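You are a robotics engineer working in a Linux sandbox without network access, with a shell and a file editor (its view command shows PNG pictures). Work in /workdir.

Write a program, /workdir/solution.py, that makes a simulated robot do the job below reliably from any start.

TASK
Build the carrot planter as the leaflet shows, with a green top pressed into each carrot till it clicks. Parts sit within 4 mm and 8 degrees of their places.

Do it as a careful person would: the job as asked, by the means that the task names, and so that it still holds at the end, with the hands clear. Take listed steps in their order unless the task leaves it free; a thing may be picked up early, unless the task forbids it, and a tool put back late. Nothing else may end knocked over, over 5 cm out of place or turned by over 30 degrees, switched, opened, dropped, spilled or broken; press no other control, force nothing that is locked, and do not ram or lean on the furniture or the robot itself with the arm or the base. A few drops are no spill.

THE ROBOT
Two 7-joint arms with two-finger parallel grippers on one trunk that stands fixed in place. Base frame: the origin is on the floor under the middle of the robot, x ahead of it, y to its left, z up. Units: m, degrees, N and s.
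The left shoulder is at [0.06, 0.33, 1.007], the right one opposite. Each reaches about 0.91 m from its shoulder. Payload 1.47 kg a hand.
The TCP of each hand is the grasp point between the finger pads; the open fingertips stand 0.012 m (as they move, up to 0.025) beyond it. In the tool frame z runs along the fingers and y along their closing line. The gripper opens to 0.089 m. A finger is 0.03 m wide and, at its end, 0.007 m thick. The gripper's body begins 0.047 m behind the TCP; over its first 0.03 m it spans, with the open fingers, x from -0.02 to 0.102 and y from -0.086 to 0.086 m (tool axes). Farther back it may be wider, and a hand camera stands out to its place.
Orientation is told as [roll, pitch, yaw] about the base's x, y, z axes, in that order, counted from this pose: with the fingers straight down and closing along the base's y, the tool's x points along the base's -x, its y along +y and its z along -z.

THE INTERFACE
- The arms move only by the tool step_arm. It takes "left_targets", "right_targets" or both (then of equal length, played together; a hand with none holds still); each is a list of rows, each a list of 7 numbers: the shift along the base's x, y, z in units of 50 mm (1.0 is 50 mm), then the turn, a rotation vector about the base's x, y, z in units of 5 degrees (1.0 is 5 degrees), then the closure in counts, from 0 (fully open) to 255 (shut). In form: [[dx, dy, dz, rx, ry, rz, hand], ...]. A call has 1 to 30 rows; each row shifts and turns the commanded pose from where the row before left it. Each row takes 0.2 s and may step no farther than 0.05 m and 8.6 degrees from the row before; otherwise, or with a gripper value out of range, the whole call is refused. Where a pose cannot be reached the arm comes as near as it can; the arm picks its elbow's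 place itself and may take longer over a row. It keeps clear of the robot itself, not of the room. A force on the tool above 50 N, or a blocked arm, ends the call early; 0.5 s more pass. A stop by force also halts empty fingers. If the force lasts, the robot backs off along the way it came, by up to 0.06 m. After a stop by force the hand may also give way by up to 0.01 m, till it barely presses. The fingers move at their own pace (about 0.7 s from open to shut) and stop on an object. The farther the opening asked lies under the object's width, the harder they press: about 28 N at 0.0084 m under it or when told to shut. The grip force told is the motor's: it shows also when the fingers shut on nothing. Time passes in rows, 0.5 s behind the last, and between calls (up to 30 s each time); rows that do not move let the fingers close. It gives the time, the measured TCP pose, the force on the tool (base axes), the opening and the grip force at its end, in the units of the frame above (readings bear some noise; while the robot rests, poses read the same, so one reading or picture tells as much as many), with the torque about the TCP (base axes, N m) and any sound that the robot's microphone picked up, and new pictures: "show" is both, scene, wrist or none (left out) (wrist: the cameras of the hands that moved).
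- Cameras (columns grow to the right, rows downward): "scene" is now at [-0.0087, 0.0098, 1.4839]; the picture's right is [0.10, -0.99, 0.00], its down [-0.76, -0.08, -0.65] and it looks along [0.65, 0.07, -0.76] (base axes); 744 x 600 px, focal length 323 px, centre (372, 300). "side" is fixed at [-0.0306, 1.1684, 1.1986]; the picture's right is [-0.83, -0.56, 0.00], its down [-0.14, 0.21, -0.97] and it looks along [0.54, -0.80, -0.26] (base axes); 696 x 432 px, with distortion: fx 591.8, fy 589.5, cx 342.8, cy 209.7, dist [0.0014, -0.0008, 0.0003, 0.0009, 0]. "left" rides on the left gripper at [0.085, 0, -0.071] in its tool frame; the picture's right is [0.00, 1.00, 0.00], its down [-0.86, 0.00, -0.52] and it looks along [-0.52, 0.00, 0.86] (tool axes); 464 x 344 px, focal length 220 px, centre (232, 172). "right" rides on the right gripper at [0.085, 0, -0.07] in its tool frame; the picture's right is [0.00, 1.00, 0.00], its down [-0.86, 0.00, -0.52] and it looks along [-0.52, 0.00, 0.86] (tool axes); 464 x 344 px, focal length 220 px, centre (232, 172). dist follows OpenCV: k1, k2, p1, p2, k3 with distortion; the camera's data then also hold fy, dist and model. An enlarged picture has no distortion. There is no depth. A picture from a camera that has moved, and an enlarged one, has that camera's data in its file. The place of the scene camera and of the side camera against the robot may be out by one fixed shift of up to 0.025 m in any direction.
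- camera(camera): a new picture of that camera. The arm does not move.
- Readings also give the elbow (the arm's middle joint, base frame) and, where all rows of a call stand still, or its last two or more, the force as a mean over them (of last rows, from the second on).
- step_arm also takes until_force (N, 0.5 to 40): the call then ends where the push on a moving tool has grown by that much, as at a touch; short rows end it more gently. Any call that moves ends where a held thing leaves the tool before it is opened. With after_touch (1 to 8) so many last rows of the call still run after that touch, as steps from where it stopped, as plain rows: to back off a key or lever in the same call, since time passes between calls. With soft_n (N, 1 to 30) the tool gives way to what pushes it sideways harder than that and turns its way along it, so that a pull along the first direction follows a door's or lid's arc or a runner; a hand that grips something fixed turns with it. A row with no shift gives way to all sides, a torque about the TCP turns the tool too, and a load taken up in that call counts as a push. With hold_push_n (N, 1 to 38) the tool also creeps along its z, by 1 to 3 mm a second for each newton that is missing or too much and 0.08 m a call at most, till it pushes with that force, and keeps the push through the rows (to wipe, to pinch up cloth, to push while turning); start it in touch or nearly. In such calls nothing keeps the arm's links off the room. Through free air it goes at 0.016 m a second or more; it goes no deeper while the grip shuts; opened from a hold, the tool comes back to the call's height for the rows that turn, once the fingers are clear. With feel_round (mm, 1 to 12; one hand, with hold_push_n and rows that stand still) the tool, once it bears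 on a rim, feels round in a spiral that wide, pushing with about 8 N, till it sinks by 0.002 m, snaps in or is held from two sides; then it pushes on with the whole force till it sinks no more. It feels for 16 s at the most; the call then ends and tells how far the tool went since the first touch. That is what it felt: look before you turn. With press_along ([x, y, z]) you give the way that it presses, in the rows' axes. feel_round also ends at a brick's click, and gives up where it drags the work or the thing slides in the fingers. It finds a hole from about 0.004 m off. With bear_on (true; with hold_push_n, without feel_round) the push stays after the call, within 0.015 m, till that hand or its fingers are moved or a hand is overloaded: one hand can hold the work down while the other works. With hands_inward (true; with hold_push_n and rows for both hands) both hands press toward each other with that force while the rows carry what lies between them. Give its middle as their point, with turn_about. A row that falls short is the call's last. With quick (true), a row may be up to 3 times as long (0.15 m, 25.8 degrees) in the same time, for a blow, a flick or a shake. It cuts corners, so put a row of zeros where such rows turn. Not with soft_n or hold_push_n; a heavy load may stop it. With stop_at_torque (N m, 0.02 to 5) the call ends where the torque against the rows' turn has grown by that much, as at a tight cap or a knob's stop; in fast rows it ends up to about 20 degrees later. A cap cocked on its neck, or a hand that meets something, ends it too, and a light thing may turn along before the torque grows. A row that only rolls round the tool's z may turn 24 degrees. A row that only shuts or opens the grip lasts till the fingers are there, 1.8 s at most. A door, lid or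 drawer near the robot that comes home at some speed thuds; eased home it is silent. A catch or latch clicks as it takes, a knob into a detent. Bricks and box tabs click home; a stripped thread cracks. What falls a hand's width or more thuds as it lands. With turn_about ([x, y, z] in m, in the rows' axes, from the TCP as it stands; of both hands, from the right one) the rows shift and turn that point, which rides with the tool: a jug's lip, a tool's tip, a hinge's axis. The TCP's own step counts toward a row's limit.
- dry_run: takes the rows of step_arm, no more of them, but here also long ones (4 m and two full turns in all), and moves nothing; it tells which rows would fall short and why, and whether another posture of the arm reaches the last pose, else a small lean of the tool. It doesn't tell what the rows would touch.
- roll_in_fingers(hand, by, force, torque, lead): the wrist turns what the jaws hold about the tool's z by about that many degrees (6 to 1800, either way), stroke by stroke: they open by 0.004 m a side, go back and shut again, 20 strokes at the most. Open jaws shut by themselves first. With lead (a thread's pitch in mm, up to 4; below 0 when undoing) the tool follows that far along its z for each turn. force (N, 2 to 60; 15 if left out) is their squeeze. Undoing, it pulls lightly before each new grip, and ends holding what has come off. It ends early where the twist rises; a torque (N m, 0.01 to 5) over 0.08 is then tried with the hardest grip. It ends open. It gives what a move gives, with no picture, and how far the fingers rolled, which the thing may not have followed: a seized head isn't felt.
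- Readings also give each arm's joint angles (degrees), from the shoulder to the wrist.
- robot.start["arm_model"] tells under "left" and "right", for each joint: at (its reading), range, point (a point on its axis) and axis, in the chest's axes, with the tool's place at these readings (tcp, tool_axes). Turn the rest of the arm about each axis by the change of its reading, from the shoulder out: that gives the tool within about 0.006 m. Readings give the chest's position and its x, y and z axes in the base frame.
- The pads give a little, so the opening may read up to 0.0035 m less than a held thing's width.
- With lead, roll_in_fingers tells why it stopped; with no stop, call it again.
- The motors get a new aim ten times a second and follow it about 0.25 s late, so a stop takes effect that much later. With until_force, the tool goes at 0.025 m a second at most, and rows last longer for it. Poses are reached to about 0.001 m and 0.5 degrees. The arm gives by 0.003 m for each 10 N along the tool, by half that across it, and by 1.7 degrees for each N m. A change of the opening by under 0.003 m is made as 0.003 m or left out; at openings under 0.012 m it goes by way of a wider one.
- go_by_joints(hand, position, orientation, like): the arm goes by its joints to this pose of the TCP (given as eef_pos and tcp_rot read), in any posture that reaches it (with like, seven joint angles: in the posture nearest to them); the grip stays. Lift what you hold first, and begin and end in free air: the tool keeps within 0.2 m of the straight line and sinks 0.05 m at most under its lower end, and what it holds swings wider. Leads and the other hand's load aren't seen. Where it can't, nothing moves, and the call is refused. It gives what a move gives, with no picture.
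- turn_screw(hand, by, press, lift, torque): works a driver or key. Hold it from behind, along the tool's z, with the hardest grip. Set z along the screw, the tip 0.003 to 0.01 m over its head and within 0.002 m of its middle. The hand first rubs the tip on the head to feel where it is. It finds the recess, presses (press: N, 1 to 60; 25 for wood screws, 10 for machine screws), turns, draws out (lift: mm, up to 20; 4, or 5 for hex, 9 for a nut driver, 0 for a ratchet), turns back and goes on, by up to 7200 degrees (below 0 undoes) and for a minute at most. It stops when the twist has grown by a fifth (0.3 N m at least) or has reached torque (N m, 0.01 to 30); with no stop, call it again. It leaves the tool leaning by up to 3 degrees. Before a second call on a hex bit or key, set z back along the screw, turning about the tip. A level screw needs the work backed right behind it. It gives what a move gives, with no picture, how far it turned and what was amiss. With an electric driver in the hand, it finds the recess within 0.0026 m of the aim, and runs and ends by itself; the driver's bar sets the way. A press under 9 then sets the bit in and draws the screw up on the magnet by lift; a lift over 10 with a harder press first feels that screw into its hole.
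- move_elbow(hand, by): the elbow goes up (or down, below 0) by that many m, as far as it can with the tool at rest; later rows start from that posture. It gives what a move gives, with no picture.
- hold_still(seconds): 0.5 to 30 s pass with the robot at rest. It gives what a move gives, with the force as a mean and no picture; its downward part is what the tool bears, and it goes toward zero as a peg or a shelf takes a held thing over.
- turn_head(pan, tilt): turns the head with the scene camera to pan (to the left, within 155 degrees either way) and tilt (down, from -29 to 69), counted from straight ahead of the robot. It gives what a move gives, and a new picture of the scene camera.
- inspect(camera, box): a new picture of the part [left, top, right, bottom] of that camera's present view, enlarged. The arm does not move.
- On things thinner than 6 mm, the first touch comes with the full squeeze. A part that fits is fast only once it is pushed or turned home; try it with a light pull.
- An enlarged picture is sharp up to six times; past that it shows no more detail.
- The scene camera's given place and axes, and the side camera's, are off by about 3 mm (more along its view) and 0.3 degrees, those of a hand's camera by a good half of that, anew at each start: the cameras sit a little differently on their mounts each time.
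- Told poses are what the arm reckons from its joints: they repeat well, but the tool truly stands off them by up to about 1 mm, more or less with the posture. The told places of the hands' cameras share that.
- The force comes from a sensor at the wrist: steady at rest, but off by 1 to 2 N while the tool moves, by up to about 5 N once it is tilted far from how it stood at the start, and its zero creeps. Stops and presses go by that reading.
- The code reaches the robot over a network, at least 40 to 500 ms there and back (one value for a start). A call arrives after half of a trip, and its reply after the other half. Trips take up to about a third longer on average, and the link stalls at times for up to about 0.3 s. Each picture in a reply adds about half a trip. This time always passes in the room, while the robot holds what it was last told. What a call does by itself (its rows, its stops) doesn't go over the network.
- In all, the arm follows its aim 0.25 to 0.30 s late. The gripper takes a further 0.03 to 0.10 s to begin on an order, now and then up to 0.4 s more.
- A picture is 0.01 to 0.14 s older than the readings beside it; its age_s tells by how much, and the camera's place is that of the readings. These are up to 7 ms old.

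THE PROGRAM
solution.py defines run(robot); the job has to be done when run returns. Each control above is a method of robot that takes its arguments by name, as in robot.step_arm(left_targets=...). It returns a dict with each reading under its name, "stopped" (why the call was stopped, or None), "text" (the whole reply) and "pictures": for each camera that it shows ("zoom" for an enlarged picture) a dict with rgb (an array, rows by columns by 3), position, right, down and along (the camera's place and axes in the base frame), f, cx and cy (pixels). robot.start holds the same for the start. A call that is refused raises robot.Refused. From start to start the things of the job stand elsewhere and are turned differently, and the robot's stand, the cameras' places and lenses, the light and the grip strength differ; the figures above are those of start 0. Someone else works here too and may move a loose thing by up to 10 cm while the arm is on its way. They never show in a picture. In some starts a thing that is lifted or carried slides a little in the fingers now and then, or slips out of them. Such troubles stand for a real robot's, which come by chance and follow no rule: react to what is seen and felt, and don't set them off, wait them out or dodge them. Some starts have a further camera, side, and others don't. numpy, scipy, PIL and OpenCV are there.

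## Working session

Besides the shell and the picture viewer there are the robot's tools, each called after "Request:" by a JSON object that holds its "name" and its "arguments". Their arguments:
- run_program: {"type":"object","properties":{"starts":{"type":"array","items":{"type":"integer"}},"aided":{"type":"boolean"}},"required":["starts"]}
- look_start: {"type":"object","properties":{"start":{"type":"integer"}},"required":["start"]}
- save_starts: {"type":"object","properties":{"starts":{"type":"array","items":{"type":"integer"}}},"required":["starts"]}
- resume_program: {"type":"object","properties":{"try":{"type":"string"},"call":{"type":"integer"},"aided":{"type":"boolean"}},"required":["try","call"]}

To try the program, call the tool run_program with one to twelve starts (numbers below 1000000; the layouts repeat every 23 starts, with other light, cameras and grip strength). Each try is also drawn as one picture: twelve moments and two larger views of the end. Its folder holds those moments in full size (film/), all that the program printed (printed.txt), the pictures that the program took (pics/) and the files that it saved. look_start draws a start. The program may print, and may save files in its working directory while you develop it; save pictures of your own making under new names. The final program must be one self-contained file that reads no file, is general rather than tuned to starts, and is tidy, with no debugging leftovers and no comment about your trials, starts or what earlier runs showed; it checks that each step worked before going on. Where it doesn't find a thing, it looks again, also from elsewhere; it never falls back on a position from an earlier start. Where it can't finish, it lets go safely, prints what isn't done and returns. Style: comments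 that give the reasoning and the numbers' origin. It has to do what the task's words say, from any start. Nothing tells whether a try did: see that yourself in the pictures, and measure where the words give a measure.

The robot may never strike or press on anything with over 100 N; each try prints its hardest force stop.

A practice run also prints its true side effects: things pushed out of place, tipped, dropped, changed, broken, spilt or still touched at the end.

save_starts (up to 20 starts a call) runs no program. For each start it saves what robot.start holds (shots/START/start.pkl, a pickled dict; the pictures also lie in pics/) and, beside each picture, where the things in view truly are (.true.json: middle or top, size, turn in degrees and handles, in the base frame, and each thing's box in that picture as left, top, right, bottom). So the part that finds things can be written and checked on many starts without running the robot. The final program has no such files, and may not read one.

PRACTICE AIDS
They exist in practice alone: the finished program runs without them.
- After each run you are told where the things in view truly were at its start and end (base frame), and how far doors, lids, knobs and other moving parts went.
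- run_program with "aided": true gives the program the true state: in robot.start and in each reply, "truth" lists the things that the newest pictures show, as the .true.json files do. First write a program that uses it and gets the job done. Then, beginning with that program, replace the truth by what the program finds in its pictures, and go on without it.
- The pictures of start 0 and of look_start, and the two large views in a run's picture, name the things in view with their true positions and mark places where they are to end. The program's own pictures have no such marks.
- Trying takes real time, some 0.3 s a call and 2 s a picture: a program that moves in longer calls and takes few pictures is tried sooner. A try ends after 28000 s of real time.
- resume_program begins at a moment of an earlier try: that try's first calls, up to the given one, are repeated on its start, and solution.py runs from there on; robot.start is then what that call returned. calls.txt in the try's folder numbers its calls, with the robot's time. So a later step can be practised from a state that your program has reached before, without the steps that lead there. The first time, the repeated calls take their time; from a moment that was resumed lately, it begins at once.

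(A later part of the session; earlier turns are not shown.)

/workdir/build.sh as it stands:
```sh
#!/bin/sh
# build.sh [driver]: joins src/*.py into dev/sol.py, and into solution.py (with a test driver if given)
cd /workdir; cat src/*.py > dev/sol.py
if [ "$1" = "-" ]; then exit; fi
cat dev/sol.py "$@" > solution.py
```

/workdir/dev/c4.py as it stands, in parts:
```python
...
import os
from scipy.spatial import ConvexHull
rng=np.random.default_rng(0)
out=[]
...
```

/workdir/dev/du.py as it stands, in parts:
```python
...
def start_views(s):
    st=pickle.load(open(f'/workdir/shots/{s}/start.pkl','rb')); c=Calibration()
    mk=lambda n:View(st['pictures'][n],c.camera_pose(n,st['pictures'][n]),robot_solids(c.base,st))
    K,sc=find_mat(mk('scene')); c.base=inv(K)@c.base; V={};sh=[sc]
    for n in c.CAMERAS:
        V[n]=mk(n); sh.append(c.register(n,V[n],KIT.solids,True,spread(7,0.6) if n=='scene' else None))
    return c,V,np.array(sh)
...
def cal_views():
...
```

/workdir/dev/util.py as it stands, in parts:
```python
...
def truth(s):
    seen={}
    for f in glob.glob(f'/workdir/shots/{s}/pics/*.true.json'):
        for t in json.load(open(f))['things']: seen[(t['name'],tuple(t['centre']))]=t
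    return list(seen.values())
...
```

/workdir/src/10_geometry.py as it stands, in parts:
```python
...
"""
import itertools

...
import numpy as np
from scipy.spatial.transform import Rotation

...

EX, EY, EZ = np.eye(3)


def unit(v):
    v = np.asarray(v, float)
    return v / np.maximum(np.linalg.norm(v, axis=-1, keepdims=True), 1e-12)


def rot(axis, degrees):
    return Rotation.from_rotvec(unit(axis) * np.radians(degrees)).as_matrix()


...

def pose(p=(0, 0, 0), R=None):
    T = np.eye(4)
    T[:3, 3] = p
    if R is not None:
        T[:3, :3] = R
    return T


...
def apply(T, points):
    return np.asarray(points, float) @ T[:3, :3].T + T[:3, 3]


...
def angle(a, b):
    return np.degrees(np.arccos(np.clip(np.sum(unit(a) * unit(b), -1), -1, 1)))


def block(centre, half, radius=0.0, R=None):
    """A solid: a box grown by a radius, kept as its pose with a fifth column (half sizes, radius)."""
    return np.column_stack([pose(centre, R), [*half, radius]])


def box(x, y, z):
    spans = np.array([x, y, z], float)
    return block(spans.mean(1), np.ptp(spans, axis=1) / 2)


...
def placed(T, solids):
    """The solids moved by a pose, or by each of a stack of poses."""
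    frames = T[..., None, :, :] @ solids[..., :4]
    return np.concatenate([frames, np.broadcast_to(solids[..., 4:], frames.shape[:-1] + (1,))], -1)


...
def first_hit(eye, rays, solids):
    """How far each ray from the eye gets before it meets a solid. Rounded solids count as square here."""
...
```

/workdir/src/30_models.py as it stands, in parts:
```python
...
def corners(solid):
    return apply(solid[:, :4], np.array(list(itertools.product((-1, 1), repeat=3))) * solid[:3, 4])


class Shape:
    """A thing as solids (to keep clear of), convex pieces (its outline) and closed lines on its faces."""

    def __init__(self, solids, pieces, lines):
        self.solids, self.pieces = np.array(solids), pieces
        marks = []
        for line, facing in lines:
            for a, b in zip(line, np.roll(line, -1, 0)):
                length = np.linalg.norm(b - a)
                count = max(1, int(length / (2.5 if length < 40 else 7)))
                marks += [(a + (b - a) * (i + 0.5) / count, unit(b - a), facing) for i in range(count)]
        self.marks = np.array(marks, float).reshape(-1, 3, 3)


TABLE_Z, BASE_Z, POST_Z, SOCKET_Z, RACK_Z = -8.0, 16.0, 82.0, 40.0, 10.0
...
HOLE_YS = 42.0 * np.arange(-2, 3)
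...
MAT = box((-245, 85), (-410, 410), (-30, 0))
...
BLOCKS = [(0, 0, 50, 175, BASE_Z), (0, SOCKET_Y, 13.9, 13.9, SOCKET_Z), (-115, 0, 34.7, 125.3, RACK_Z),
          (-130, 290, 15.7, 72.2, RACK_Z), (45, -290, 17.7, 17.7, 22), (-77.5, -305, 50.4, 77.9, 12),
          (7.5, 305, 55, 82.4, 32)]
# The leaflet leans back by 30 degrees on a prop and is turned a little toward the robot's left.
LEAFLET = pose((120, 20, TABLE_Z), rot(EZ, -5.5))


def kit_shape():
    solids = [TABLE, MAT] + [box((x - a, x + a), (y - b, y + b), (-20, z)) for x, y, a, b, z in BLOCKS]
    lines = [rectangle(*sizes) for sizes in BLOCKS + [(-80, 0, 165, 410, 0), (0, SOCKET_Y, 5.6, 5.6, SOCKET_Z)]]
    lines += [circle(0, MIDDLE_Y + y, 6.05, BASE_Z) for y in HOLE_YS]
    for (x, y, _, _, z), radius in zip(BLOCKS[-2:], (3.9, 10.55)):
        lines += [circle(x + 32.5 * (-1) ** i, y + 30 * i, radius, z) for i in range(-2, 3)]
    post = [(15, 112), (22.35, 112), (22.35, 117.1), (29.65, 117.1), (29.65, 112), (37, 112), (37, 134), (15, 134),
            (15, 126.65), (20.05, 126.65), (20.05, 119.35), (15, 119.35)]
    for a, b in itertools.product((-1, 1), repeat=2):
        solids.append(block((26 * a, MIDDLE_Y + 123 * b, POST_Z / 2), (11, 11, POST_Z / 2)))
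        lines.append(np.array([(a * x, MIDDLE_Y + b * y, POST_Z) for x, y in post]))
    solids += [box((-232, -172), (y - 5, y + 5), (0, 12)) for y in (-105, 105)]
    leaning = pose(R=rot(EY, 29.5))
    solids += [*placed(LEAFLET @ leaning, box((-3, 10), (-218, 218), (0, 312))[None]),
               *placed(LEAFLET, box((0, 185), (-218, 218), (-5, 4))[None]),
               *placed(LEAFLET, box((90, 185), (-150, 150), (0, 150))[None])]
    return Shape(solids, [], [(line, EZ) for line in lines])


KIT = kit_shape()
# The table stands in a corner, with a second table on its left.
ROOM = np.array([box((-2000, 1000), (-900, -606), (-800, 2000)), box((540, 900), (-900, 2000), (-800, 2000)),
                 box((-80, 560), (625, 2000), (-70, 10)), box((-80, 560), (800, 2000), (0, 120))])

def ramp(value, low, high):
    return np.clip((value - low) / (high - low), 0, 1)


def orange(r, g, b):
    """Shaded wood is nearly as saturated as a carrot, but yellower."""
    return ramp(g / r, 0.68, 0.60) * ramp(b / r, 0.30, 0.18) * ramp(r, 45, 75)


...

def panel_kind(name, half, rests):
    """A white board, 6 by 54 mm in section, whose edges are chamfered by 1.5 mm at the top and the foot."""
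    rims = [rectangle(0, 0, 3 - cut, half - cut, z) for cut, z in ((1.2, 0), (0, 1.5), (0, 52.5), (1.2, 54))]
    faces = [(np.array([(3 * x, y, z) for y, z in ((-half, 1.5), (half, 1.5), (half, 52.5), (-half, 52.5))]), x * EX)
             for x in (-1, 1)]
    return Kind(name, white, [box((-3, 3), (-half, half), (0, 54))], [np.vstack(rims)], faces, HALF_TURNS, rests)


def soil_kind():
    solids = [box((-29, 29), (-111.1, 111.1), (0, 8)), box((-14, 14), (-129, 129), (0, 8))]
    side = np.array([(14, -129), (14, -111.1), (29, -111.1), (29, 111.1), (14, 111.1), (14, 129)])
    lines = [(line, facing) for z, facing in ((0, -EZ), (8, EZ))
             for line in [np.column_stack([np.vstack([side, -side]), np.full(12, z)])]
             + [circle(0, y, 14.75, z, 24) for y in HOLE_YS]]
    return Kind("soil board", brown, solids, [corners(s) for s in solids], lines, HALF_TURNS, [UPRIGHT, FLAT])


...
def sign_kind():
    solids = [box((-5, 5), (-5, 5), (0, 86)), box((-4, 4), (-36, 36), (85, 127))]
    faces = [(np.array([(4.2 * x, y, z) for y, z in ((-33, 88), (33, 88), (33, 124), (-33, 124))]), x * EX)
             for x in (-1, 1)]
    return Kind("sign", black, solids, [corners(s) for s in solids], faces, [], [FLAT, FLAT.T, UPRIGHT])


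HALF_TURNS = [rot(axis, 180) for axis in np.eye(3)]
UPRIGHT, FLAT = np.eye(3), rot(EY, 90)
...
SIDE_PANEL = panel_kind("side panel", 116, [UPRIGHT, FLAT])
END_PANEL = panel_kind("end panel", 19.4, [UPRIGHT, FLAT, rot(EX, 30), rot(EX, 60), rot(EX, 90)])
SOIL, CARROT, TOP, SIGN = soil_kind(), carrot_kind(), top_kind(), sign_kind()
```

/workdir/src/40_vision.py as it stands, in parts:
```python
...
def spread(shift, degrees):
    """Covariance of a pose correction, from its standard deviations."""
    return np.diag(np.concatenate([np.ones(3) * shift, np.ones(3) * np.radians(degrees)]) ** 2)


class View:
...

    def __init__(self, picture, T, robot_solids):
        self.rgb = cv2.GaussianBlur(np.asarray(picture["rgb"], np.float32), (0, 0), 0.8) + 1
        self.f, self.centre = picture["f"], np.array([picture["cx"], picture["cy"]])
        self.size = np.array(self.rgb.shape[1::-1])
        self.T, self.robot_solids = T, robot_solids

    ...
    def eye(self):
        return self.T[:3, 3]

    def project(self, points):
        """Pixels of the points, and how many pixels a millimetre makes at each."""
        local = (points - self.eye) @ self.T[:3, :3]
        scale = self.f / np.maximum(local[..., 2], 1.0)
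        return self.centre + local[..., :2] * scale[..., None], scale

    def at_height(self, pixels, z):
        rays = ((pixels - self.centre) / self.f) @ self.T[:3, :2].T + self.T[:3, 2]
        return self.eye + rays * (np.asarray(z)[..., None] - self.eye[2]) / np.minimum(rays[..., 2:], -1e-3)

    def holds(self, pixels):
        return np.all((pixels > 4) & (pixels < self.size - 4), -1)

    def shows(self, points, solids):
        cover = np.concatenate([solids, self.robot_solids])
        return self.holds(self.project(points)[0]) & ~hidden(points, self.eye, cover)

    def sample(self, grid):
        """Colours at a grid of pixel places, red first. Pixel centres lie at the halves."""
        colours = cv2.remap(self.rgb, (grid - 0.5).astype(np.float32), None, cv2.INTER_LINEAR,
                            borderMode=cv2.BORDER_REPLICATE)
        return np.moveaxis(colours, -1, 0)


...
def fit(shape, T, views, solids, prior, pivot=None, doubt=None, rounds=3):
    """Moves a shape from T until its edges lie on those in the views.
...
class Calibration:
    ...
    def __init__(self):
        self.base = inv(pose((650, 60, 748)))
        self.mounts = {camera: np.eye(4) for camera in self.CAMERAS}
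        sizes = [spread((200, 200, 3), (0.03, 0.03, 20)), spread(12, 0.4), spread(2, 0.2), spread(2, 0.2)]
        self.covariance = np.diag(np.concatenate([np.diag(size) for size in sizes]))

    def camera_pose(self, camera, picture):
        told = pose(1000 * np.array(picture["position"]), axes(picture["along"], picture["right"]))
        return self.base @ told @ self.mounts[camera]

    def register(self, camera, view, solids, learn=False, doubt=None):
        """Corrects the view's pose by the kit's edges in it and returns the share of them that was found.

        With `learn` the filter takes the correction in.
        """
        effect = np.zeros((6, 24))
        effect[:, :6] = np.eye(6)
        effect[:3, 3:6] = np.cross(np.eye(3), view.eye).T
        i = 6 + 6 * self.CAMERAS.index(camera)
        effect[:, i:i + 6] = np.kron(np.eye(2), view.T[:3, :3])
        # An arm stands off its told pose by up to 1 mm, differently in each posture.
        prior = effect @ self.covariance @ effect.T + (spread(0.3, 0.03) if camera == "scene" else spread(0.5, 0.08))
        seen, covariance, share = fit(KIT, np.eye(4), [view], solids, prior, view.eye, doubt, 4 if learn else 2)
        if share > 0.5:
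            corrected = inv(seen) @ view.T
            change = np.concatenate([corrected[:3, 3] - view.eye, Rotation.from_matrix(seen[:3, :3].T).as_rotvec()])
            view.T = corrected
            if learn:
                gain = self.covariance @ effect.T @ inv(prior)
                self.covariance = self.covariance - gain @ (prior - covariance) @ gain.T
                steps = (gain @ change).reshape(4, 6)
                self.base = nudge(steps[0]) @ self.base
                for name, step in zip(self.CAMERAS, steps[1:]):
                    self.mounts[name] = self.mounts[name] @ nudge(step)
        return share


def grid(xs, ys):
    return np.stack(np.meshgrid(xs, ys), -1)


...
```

View /workdir/pics/m1.png

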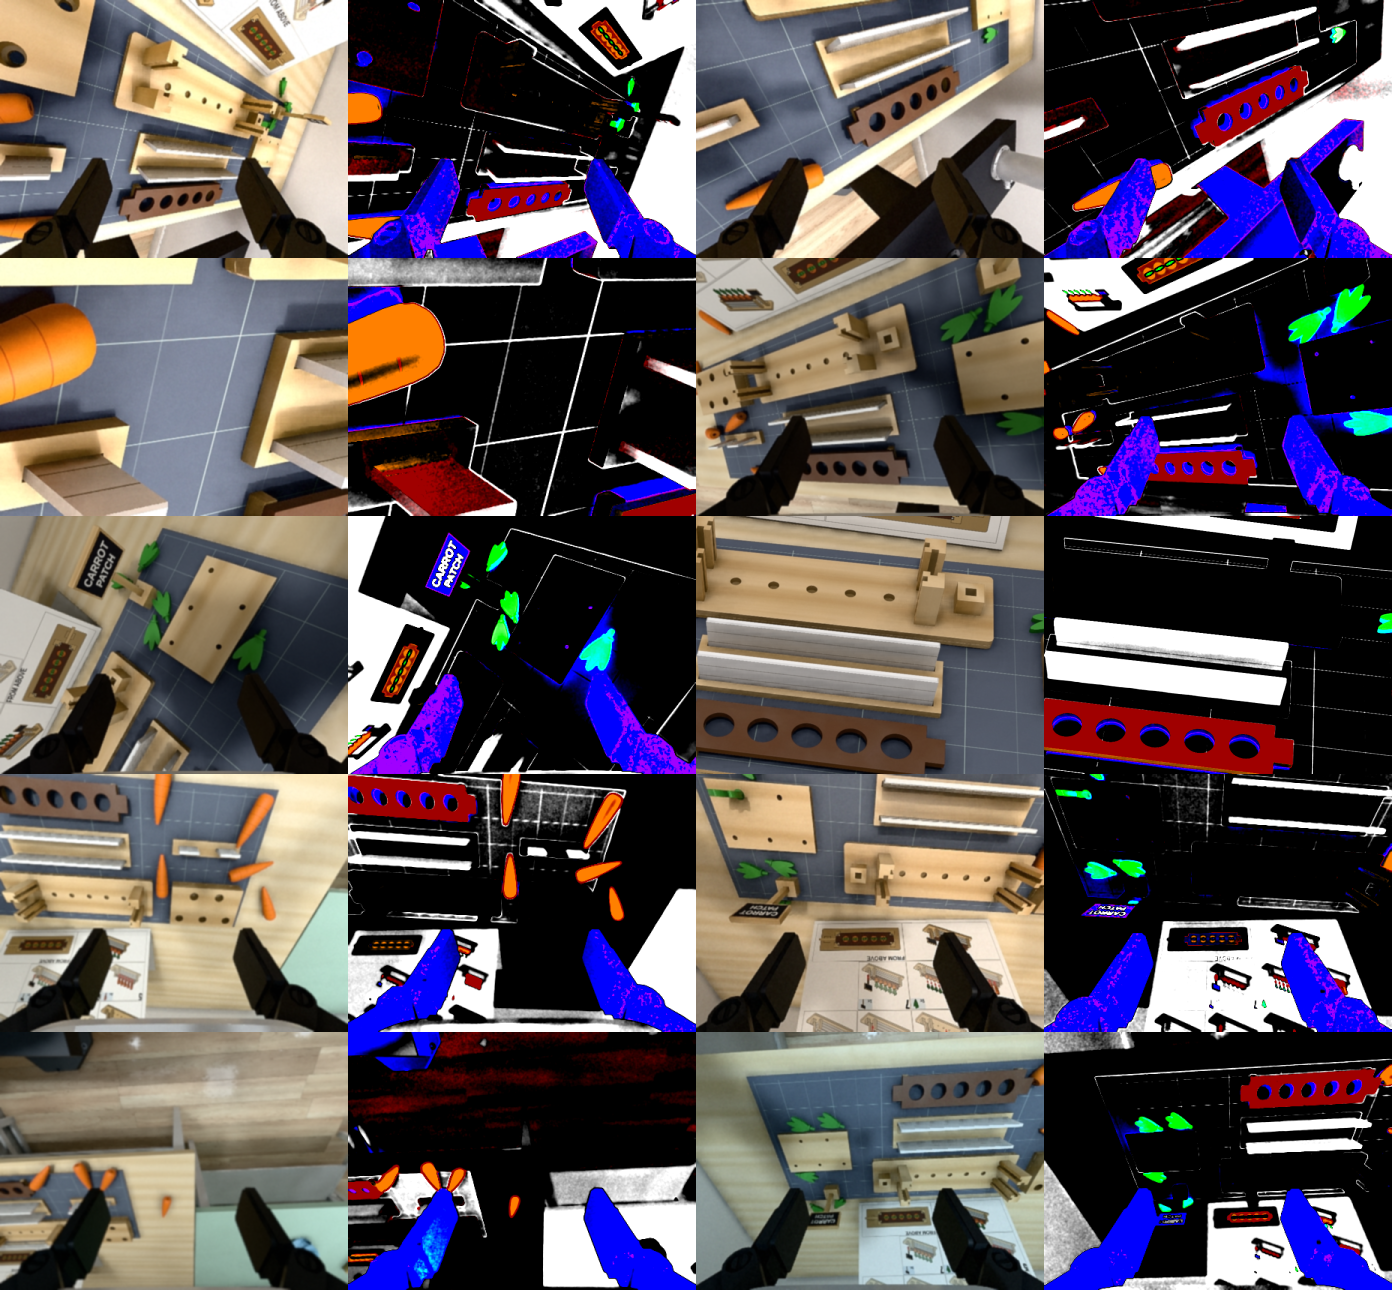

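```bash
cd /workdir && python - <<'E'
s=open('src/30_models.py').read()
a=s.index('def orange');b=s.index('def panel_kind')
s=s[:a]+'''# Colour classes, from 0 to 1. Each camera is first balanced so that the kit's wood reads as WOOD.
WOOD = np.array([175, 147, 103])


def orange(r, g, b):
    """Shaded wood is nearly as saturated as a carrot, but yellower; an overexposed carrot is yellower too."""
    return ramp(g / r - 0.15 * ramp(g, 100, 140), 0.66, 0.58) * ramp(b / g, 0.56, 0.44) * ramp(r, 45, 75)


def green(r, g, b):
    return ramp(g / (np.maximum(r, b) + 3), 1.15, 1.4)


def white(r, g, b):
    """Bluer than the table, brighter and less blue than the mat."""
    return ramp(b / r, 0.74, 0.82) * ramp(b / r - r / 500, 0.88, 0.78) * ramp(r, 65, 95)


def brown(r, g, b):
    """Wood, mat and paper all have a green of about the cube root of r r b; the soil board is redder."""
    return ramp(g / np.cbrt(r * r * b), 0.97, 0.93) * ramp(b / r, 0.22, 0.32) * ramp(b / r, 0.9, 0.8)


def black(r, g, b):
    return ramp(np.maximum(r, np.maximum(g, b)), 60, 35)


class Kind(Shape):
    """A sort of part. Its frame is the kit's when it is built in, with the origin at the middle of its foot.

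    `same` are the turns about its middle that leave it looking the same, `rests` the ways it may lie about,
    and `coloured` tells which points of its surface have its colour.
    """

    def __init__(self, name, colour, solids, pieces, lines, same, rests, coloured=lambda x, y, z: True):
        super().__init__(solids, pieces, lines)
        self.name, self.colour, self.rests = name, colour, np.array(rests)
        self.corners = np.vstack(pieces)
        self.middle = EZ * self.corners[:, 2].max() / 2
        self.radius = np.linalg.norm(self.corners - self.middle, axis=1).max()
        self.same = [pose(self.middle - R @ self.middle, R) for R in [np.eye(3)] + same]
        points, normals = surface(pieces, 6000)
        keep = np.ones(len(points), bool) & coloured(*points.T)
        self.skin = evenly(np.hstack([points, 3 * normals])[keep], 160).reshape(-1, 2, 3) / [[1], [3]]

    def at(self, middle, R):
        return pose(middle - R @ self.middle, R)


'''+s[b:]
s=s.replace('''class Shape:''','''def surface(pieces, count):
    """Random points on the outside of convex pieces, and their normals."""
    hulls = [ConvexHull(piece) for piece in pieces]
    triangles = np.vstack([hull.points[hull.simplices] for hull in hulls])
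    areas = np.linalg.norm(np.cross(*np.diff(triangles, axis=1).swapaxes(0, 1)), axis=1)
    chosen = RANDOM.choice(len(areas), count, p=areas / areas.sum())
    points = np.einsum("ni,nij->nj", RANDOM.dirichlet(np.ones(3), count), triangles[chosen])
    normals = np.vstack([hull.equations[:, :3] for hull in hulls])[chosen]
    outside = np.all([((points + 0.3 * normals) @ hull.equations[:, :3].T + hull.equations[:, 3]).max(1) > 0
                      for hull in hulls], 0)
    return points[outside], normals[outside]


def evenly(rows, count):
    """So many of the rows, each as far as can be from those before."""
    chosen, distance = [0], np.inf
    while len(chosen) < count:
        distance = np.minimum(distance, np.linalg.norm(rows - rows[chosen[-1]], axis=1))
        chosen.append(distance.argmax())
    return rows[chosen]


class Shape:''')
s=s.replace('''    return Kind("soil board", brown, solids, [corners(s) for s in solids], lines, HALF_TURNS, [UPRIGHT, FLAT])''',
'''    return Kind("soil board", brown, solids, [corners(s) for s in solids], lines, HALF_TURNS, [UPRIGHT, FLAT],
                lambda x, y, z: np.hypot(x, y - HOLE_YS[:, None]).min(0) > 15)''')
s=s.replace('''    return Kind("sign", black, solids, [corners(s) for s in solids], faces, [], [FLAT, FLAT.T, UPRIGHT])''',
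'''    return Kind("sign", black, solids, [corners(s) for s in solids], faces, [], [FLAT, FLAT.T, UPRIGHT],
                lambda x, y, z: (np.abs(y) < 33) & (np.abs(z - 106) < 17))''')
a=s.index('    leaning = pose(R=rot(EY, 29.5))');b=s.index('    return Shape(solids, [], [(line, EZ)')
s=s[:a]+s[b:]
s=s.replace('''# The leaflet leans back by 30 degrees on a prop and is turned a little toward the robot's left.
LEAFLET = pose((120, 20, TABLE_Z), rot(EZ, -5.5))
''','')
s=s.replace('''# The table stands in a corner, with a second table on its left.
''','''# The leaflet leans back by 30 degrees on a prop and is turned a little toward the robot's left.
LEAFLET = placed(pose((120, 20, TABLE_Z), rot(EZ, -5.5)), np.array([
    *placed(pose(R=rot(EY, 29.5)), box((-3, 10), (-218, 218), (0, 312))[None]),
    box((0, 185), (-218, 218), (-5, 4)), box((90, 185), (-150, 150), (0, 150))]))
# The table stands in a corner, with a second table on its left.
''')
s=s.replace('''box((-80, 560), (800, 2000), (0, 120))])''','''box((-80, 560), (800, 2000), (0, 120)), *LEAFLET])''')
open('src/30_models.py','w').write(s)

s=open('src/10_geometry.py').read()
s=s.replace('from scipy.spatial.transform','from scipy.spatial import ConvexHull\nfrom scipy.spatial.transform').replace('EX, EY, EZ = np.eye(3)\n','EX, EY, EZ = np.eye(3)\nRANDOM = np.random.default_rng(0)\n')
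s=s.replace('''def pose(p=(0, 0, 0), R=None):
    T = np.eye(4)
    T[:3, 3] = p
    if R is not None:
        T[:3, :3] = R
    return T
''','''def pose(p=(0, 0, 0), R=np.eye(3)):
    """A 4 by 4 pose, or a stack of them."""
    T = np.zeros(np.broadcast_shapes(np.shape(p)[:-1], R.shape[:-2]) + (4, 4))
    T[..., :3, :3], T[..., :3, 3], T[..., 3, 3] = R, p, 1
    return T
''').replace('radius=0.0, R=None','radius=0.0, R=np.eye(3)')
s=s.replace('''    return Rotation.from_rotvec(unit(axis) * np.radians(degrees)).as_matrix()''','''    return Rotation.from_rotvec(unit(axis) * np.radians(degrees)[..., None]).as_matrix()''')
open('src/10_geometry.py','w').write(s)

s=open('src/40_vision.py').read()
s=s.replace('''    def __init__(self, picture, T, robot_solids):
        self.rgb = cv2.GaussianBlur(np.asarray(picture["rgb"], np.float32), (0, 0), 0.8) + 1
''','''    def __init__(self, picture, T, robot_solids, balance=1.0):
        self.rgb = cv2.GaussianBlur(np.asarray(picture["rgb"] * balance, np.float32), (0, 0), 0.8) + 1
''')
a=s.index('    def at_height');b=s.index('    def holds')
s=s[:a]+'''    @functools.cached_property
    def sparse(self):
        """Every other pixel: colours, rays, and how far each gets to room or robot, table, mat and wood."""
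        pixels = grid(*[np.arange(1, size, 2) for size in self.size])
        rays = unit((pixels.reshape(-1, 2) - self.centre) / self.f @ self.T[:3, :2].T + self.T[:3, 2])
        groups = [np.concatenate([ROOM, self.robot_solids])] + np.split(KIT.solids, [1, 2])
        return self.sample(pixels), rays, [first_hit(self.eye, rays, group) for group in groups]

'''+s[b:]
s=s.replace('''        self.covariance = np.diag(np.concatenate([np.diag(size) for size in sizes]))
''','''        self.covariance = np.diag(np.concatenate([np.diag(size) for size in sizes]))
        self.wood = {camera: WOOD[None] for camera in self.CAMERAS}

    def balance(self, camera):
        """The gains that give the kit's wood its usual colour, leaving out what was overexposed."""
        seen = self.wood[camera]
        return WOOD / np.median(seen[seen[:, 0] <= max(250, np.percentile(seen[:, 0], 15))], 0)

    def learn_colour(self, camera, view, solids):
        spots = np.vstack([RANDOM.uniform((x - a, y - b, z), (x + a, y + b, z), (int(a * b / 30), 3))
                           for x, y, a, b, z in BLOCKS])
        colours, before = view.sample(view.project(spots)[0][None])[:, 0].T, self.balance(camera)
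        self.wood[camera] = np.vstack([self.wood[camera], colours[view.shows(spots, solids)] / before])
        view.rgb *= self.balance(camera) / before
''')
s=s.replace('''            if learn:
                gain =''','''            if learn:
                self.learn_colour(camera, view, solids)
                gain =''')
s+='''class Evidence:
    """What the colours in some views say for or against a kind of part at any pose, given the other parts."""

    def __init__(self, kind, views, others):
        self.kind, self.maps, spots = kind, [], [np.zeros((0, 3))]
        for view in views:
            colours, rays, depths = view.sparse
            depths = np.array(depths + [first_hit(view.eye, rays, solids) for solids in others])
            member = kind.colour(*colours)
            if kind is SIGN:
                # The lettering belongs to the black face.
                member = cv2.morphologyEx(member, cv2.MORPH_CLOSE, np.ones((5, 5)))
            # The colour counts for nothing before the leaflet, the robot or whatever mostly has it anyway.
            behind = depths.argmin(0)
            usual = np.bincount(behind, member.ravel()) / np.maximum(np.bincount(behind), 1)
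            usual[0] = 1
            weight = member * ramp(usual[behind], 0.6, 0.25).reshape(member.shape) - (1 - member)
            depth = depths.min(0)
            self.maps.append((view, weight.astype(np.float32), depth.reshape(member.shape)))
            sure = np.flatnonzero(cv2.erode(weight, np.ones((3, 3))) > 0.3)
            sure = sure[RANDOM.random(len(sure)) < (depth[sure] / view.f) ** 2]
            spots.append(view.eye + rays[sure] * (depth[sure] - RANDOM.exponential(25, len(sure)))[:, None])
        self.spots = np.vstack(spots)

    def weigh(self, poses):
        """For each pose the evidence summed over the surface in sight, and the most that this could be."""
        points, normals = (self.kind.skin[:, i] @ poses[..., :3, :3].swapaxes(-1, -2) for i in (0, 1))
        points += poses[..., None, :3, 3]
        total, most = 0.0, 0.0
        for view, weight, depth in self.maps:
            if not view.holds(view.project(points[..., :12, :])[0]).any():
                continue
            pixels, toward = view.project(points)[0], view.eye - points
            distance = np.sqrt(np.einsum("...i,...i", toward, toward))
            column, row = np.moveaxis(np.clip(pixels, 0, view.size - 2).astype(int) // 2, -1, 0)
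            seen = np.maximum(np.einsum("...i,...i", normals, toward), 0) / distance
            seen *= view.holds(pixels) & (distance < depth[row, column] + 3)
            total, most = total + np.sum(seen * weight[row, column], -1), most + seen.sum(-1)
        return total + np.zeros(poses.shape[:-2]), most + np.zeros(poses.shape[:-2])

    def score(self, poses):
        """The evidence, less a price for reaching into the table or hovering above it."""
        points = self.kind.skin[:40, 0] @ poses[..., :3, :3].swapaxes(-1, -2) + poses[..., None, :3, 3]
        lowest = np.min(points[..., 2] - ground(points), -1)
        return self.weigh(poses)[0] - np.where(lowest < 0, -2 * lowest, 0.15 * lowest)

    def guesses(self):
        """A few likely poses, best first: random ones at coloured spots, bettered by ever smaller random steps."""
        kind, count = self.kind, 2500
        if len(self.spots) < 5:
            return []
        R = rot(EZ, RANDOM.uniform(0, 360, count)) @ RANDOM.choice(kind.rests, count)
        poses = pose(RANDOM.choice(self.spots, count) - R @ kind.skin[:, 0].mean(0), R)
        scores = self.score(poses)
        for count, size in zip(np.geomspace(120, 16, 16).astype(int), np.geomspace(9, 1, 16)):
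            poses = poses[np.argsort(-scores)[:count]]
            steps = RANDOM.normal(size=(count * 12, 2, 3)) * size * RANDOM.random((count * 12, 2, 1))
            steps[::12] = 0
            turns = Rotation.from_rotvec(steps[:, 1] * 2 / min(kind.radius, 60)).as_matrix()
            poses = poses[:, None] @ kind.at(kind.middle + steps[:, 0], turns).reshape(count, 12, 4, 4)
            scores = self.score(poses)
            poses, scores = poses[np.arange(count), scores.argmax(1)], scores.max(1)
        return poses[np.argsort(-scores)[:6]]


def ground(points):
    return np.where(np.all(np.abs(points[..., :2] - MAT[:2, 3]) < MAT[:2, 4], -1), 0, TABLE_Z)


def search(kind, views, others):
    """The pose of a part of this kind that is none of the others (given by their solids), or None."""
    evidence, solids = Evidence(kind, views, others), np.concatenate([KIT.solids, ROOM, *others])
    best, found = 5.0, None
    for guess in evidence.guesses():
        T, _, share = fit(kind, guess, views, solids, spread((6, 6, 3), 10), doubt=spread(2, 4))
        total, most = evidence.weigh(T)
        if share > 0.5 and total > 0.25 * most and total * share > best:
            best, found = total * share, T
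    return found


'''
open('src/40_vision.py','w').write(s)
s=open('src/10_geometry.py').read().replace('import itertools','import functools\nimport itertools');open('src/10_geometry.py','w').write(s)
E
./build.sh - && cd dev && cat > c6.py <<'E'
from du import *
import os
N={'carrot top':TOP,'long side panel':SIDE_PANEL,'short end panel':END_PANEL,'soil board':SOIL,'garden sign':SIGN,'wooden carrot':CARROT}
def test(views,B,th):
    others=[];out=''
    for kind,n in ((SIDE_PANEL,2),(SOIL,1),(SIGN,1),(END_PANEL,2),(CARROT,5),(TOP,5)):
        out+='\n   '+kind.name+':'
        for i in range(n+1):
            t0=time.time();T=search(kind,views,others)
            if T is None: out+=f' none({i}/{n})';break
            others.append(placed(T,kind.solids))
            d,t=min(((np.linalg.norm(apply(B,np.array(t['centre'])*1000)-apply(T,kind.middle)),t['tilt']) for t in th if N[t['name']] is kind))
            out+=f' [{d:.1f}mm {angle(T[:3,2],EZ):.0f}/{t} {time.time()-t0:.1f}s]'
    return out
if __name__=='__main__':
  V,B=cal_views()
  print(test([V[i] for i in (15,35,56,76,96,110,116,117,118)],B,truth(7)))
  for s in map(int,sys.argv[1:]):
    c,W,_=start_views(s); print(s,test(list(W.values()),c.base,truth(s)))
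E
python c6.py 3 5 9 12
```

```text
   side panel: [1.0mm 0/0 2.9s] [1.2mm 1/0 2.6s] none(2/2)
   soil board: [1.0mm 0/0 2.7s] none(1/1)
   sign: none(0/1)
   end panel: [1.1mm 2/0 1.8s] [0.4mm 1/0 1.9s] none(2/2)
   carrot: [1.1mm 86/85 1.9s] [0.9mm 74/74 2.1s] [1.0mm 86/85 2.0s] [1.2mm 86/85 1.7s] [1.2mm 85/85 1.7s] none(5/5)
   top: [0.4mm 93/93 2.1s] [0.4mm 93/93 1.9s] [0.5mm 94/93 1.9s] [1.4mm 94/93 1.7s] none(4/5)
3 
   side panel: [7.6mm 6/0 1.1s] [3.6mm 2/0 0.9s] none(2/2)
   soil board: [1.9mm 1/0 1.1s] none(1/1)
   sign: none(0/1)
   end panel: none(0/2)
   carrot: [2.6mm 85/85 0.9s] [3.8mm 85/85 0.9s] [2.5mm 0/0 0.9s] [4.2mm 87/86 0.8s] [12.3mm 88/85 0.7s] none(5/5)
   top: [2.1mm 88/93 0.9s] [9.1mm 82/93 0.9s] [1.6mm 81/93 0.9s] [3.4mm 79/92 0.9s] [18.0mm 60/90 0.9s] none(5/5)
5 
   side panel: [3.7mm 5/0 0.9s] [7.5mm 15/0 0.8s] none(2/2)
   soil board: [0.6mm 1/0 0.9s] none(1/1)
   sign: [217.0mm 74/0 0.8s] [770.8mm 47/0 0.7s]
   end panel: [5.7mm 12/10 0.8s] [32.3mm 91/38 0.8s] [446.9mm 21/38 0.8s]
   carrot: [1.6mm 86/85 0.8s] [4.8mm 78/72 0.8s] [6.8mm 90/94 0.8s] [4.1mm 91/86 0.8s] [8.9mm 89/85 0.9s] none(5/5)
   top: [1.5mm 83/93 0.9s] [14.7mm 64/93 0.9s] [20.7mm 59/93 0.9s] [4.0mm 77/90 0.9s] none(4/5)
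9 
   side panel: [3.5mm 10/0 0.9s] none(1/2)
   soil board: [1.5mm 1/0 0.9s] none(1/1)
   sign: none(0/1)
   end panel: [172.1mm 78/0 0.8s] [210.7mm 97/0 0.8s] none(2/2)
   carrot: [0.3mm 87/85 0.8s] [2.2mm 88/85 0.8s] [3.5mm 89/85 0.8s] [3.9mm 86/85 0.7s] [12.9mm 88/85 0.8s] none(5/5)
   top: [2.2mm 100/93 0.9s] none(1/5)
12 
   side panel: [3.8mm 9/0 0.9s] [1.7mm 0/0 0.8s] [516.0mm 84/0 0.7s]
   soil board: [1.2mm 1/0 0.9s] none(1/1)
   sign: none(0/1)
   end panel: [567.2mm 42/0 0.8s] [631.2mm 105/0 0.8s] [4.4mm 9/0 0.7s]
   carrot: [6.1mm 92/86 0.8s] [2.0mm 86/91 0.6s] [2.8mm 88/86 0.7s] [3.1mm 84/86 0.6s] [1.7mm 86/85 0.6s] none(5/5)
   top: [2.5mm 92/93 0.7s] [5.0mm 98/93 0.7s] [10.7mm 80/93 0.7s] [3.1mm 1/0 0.7s] none(4/5)
```

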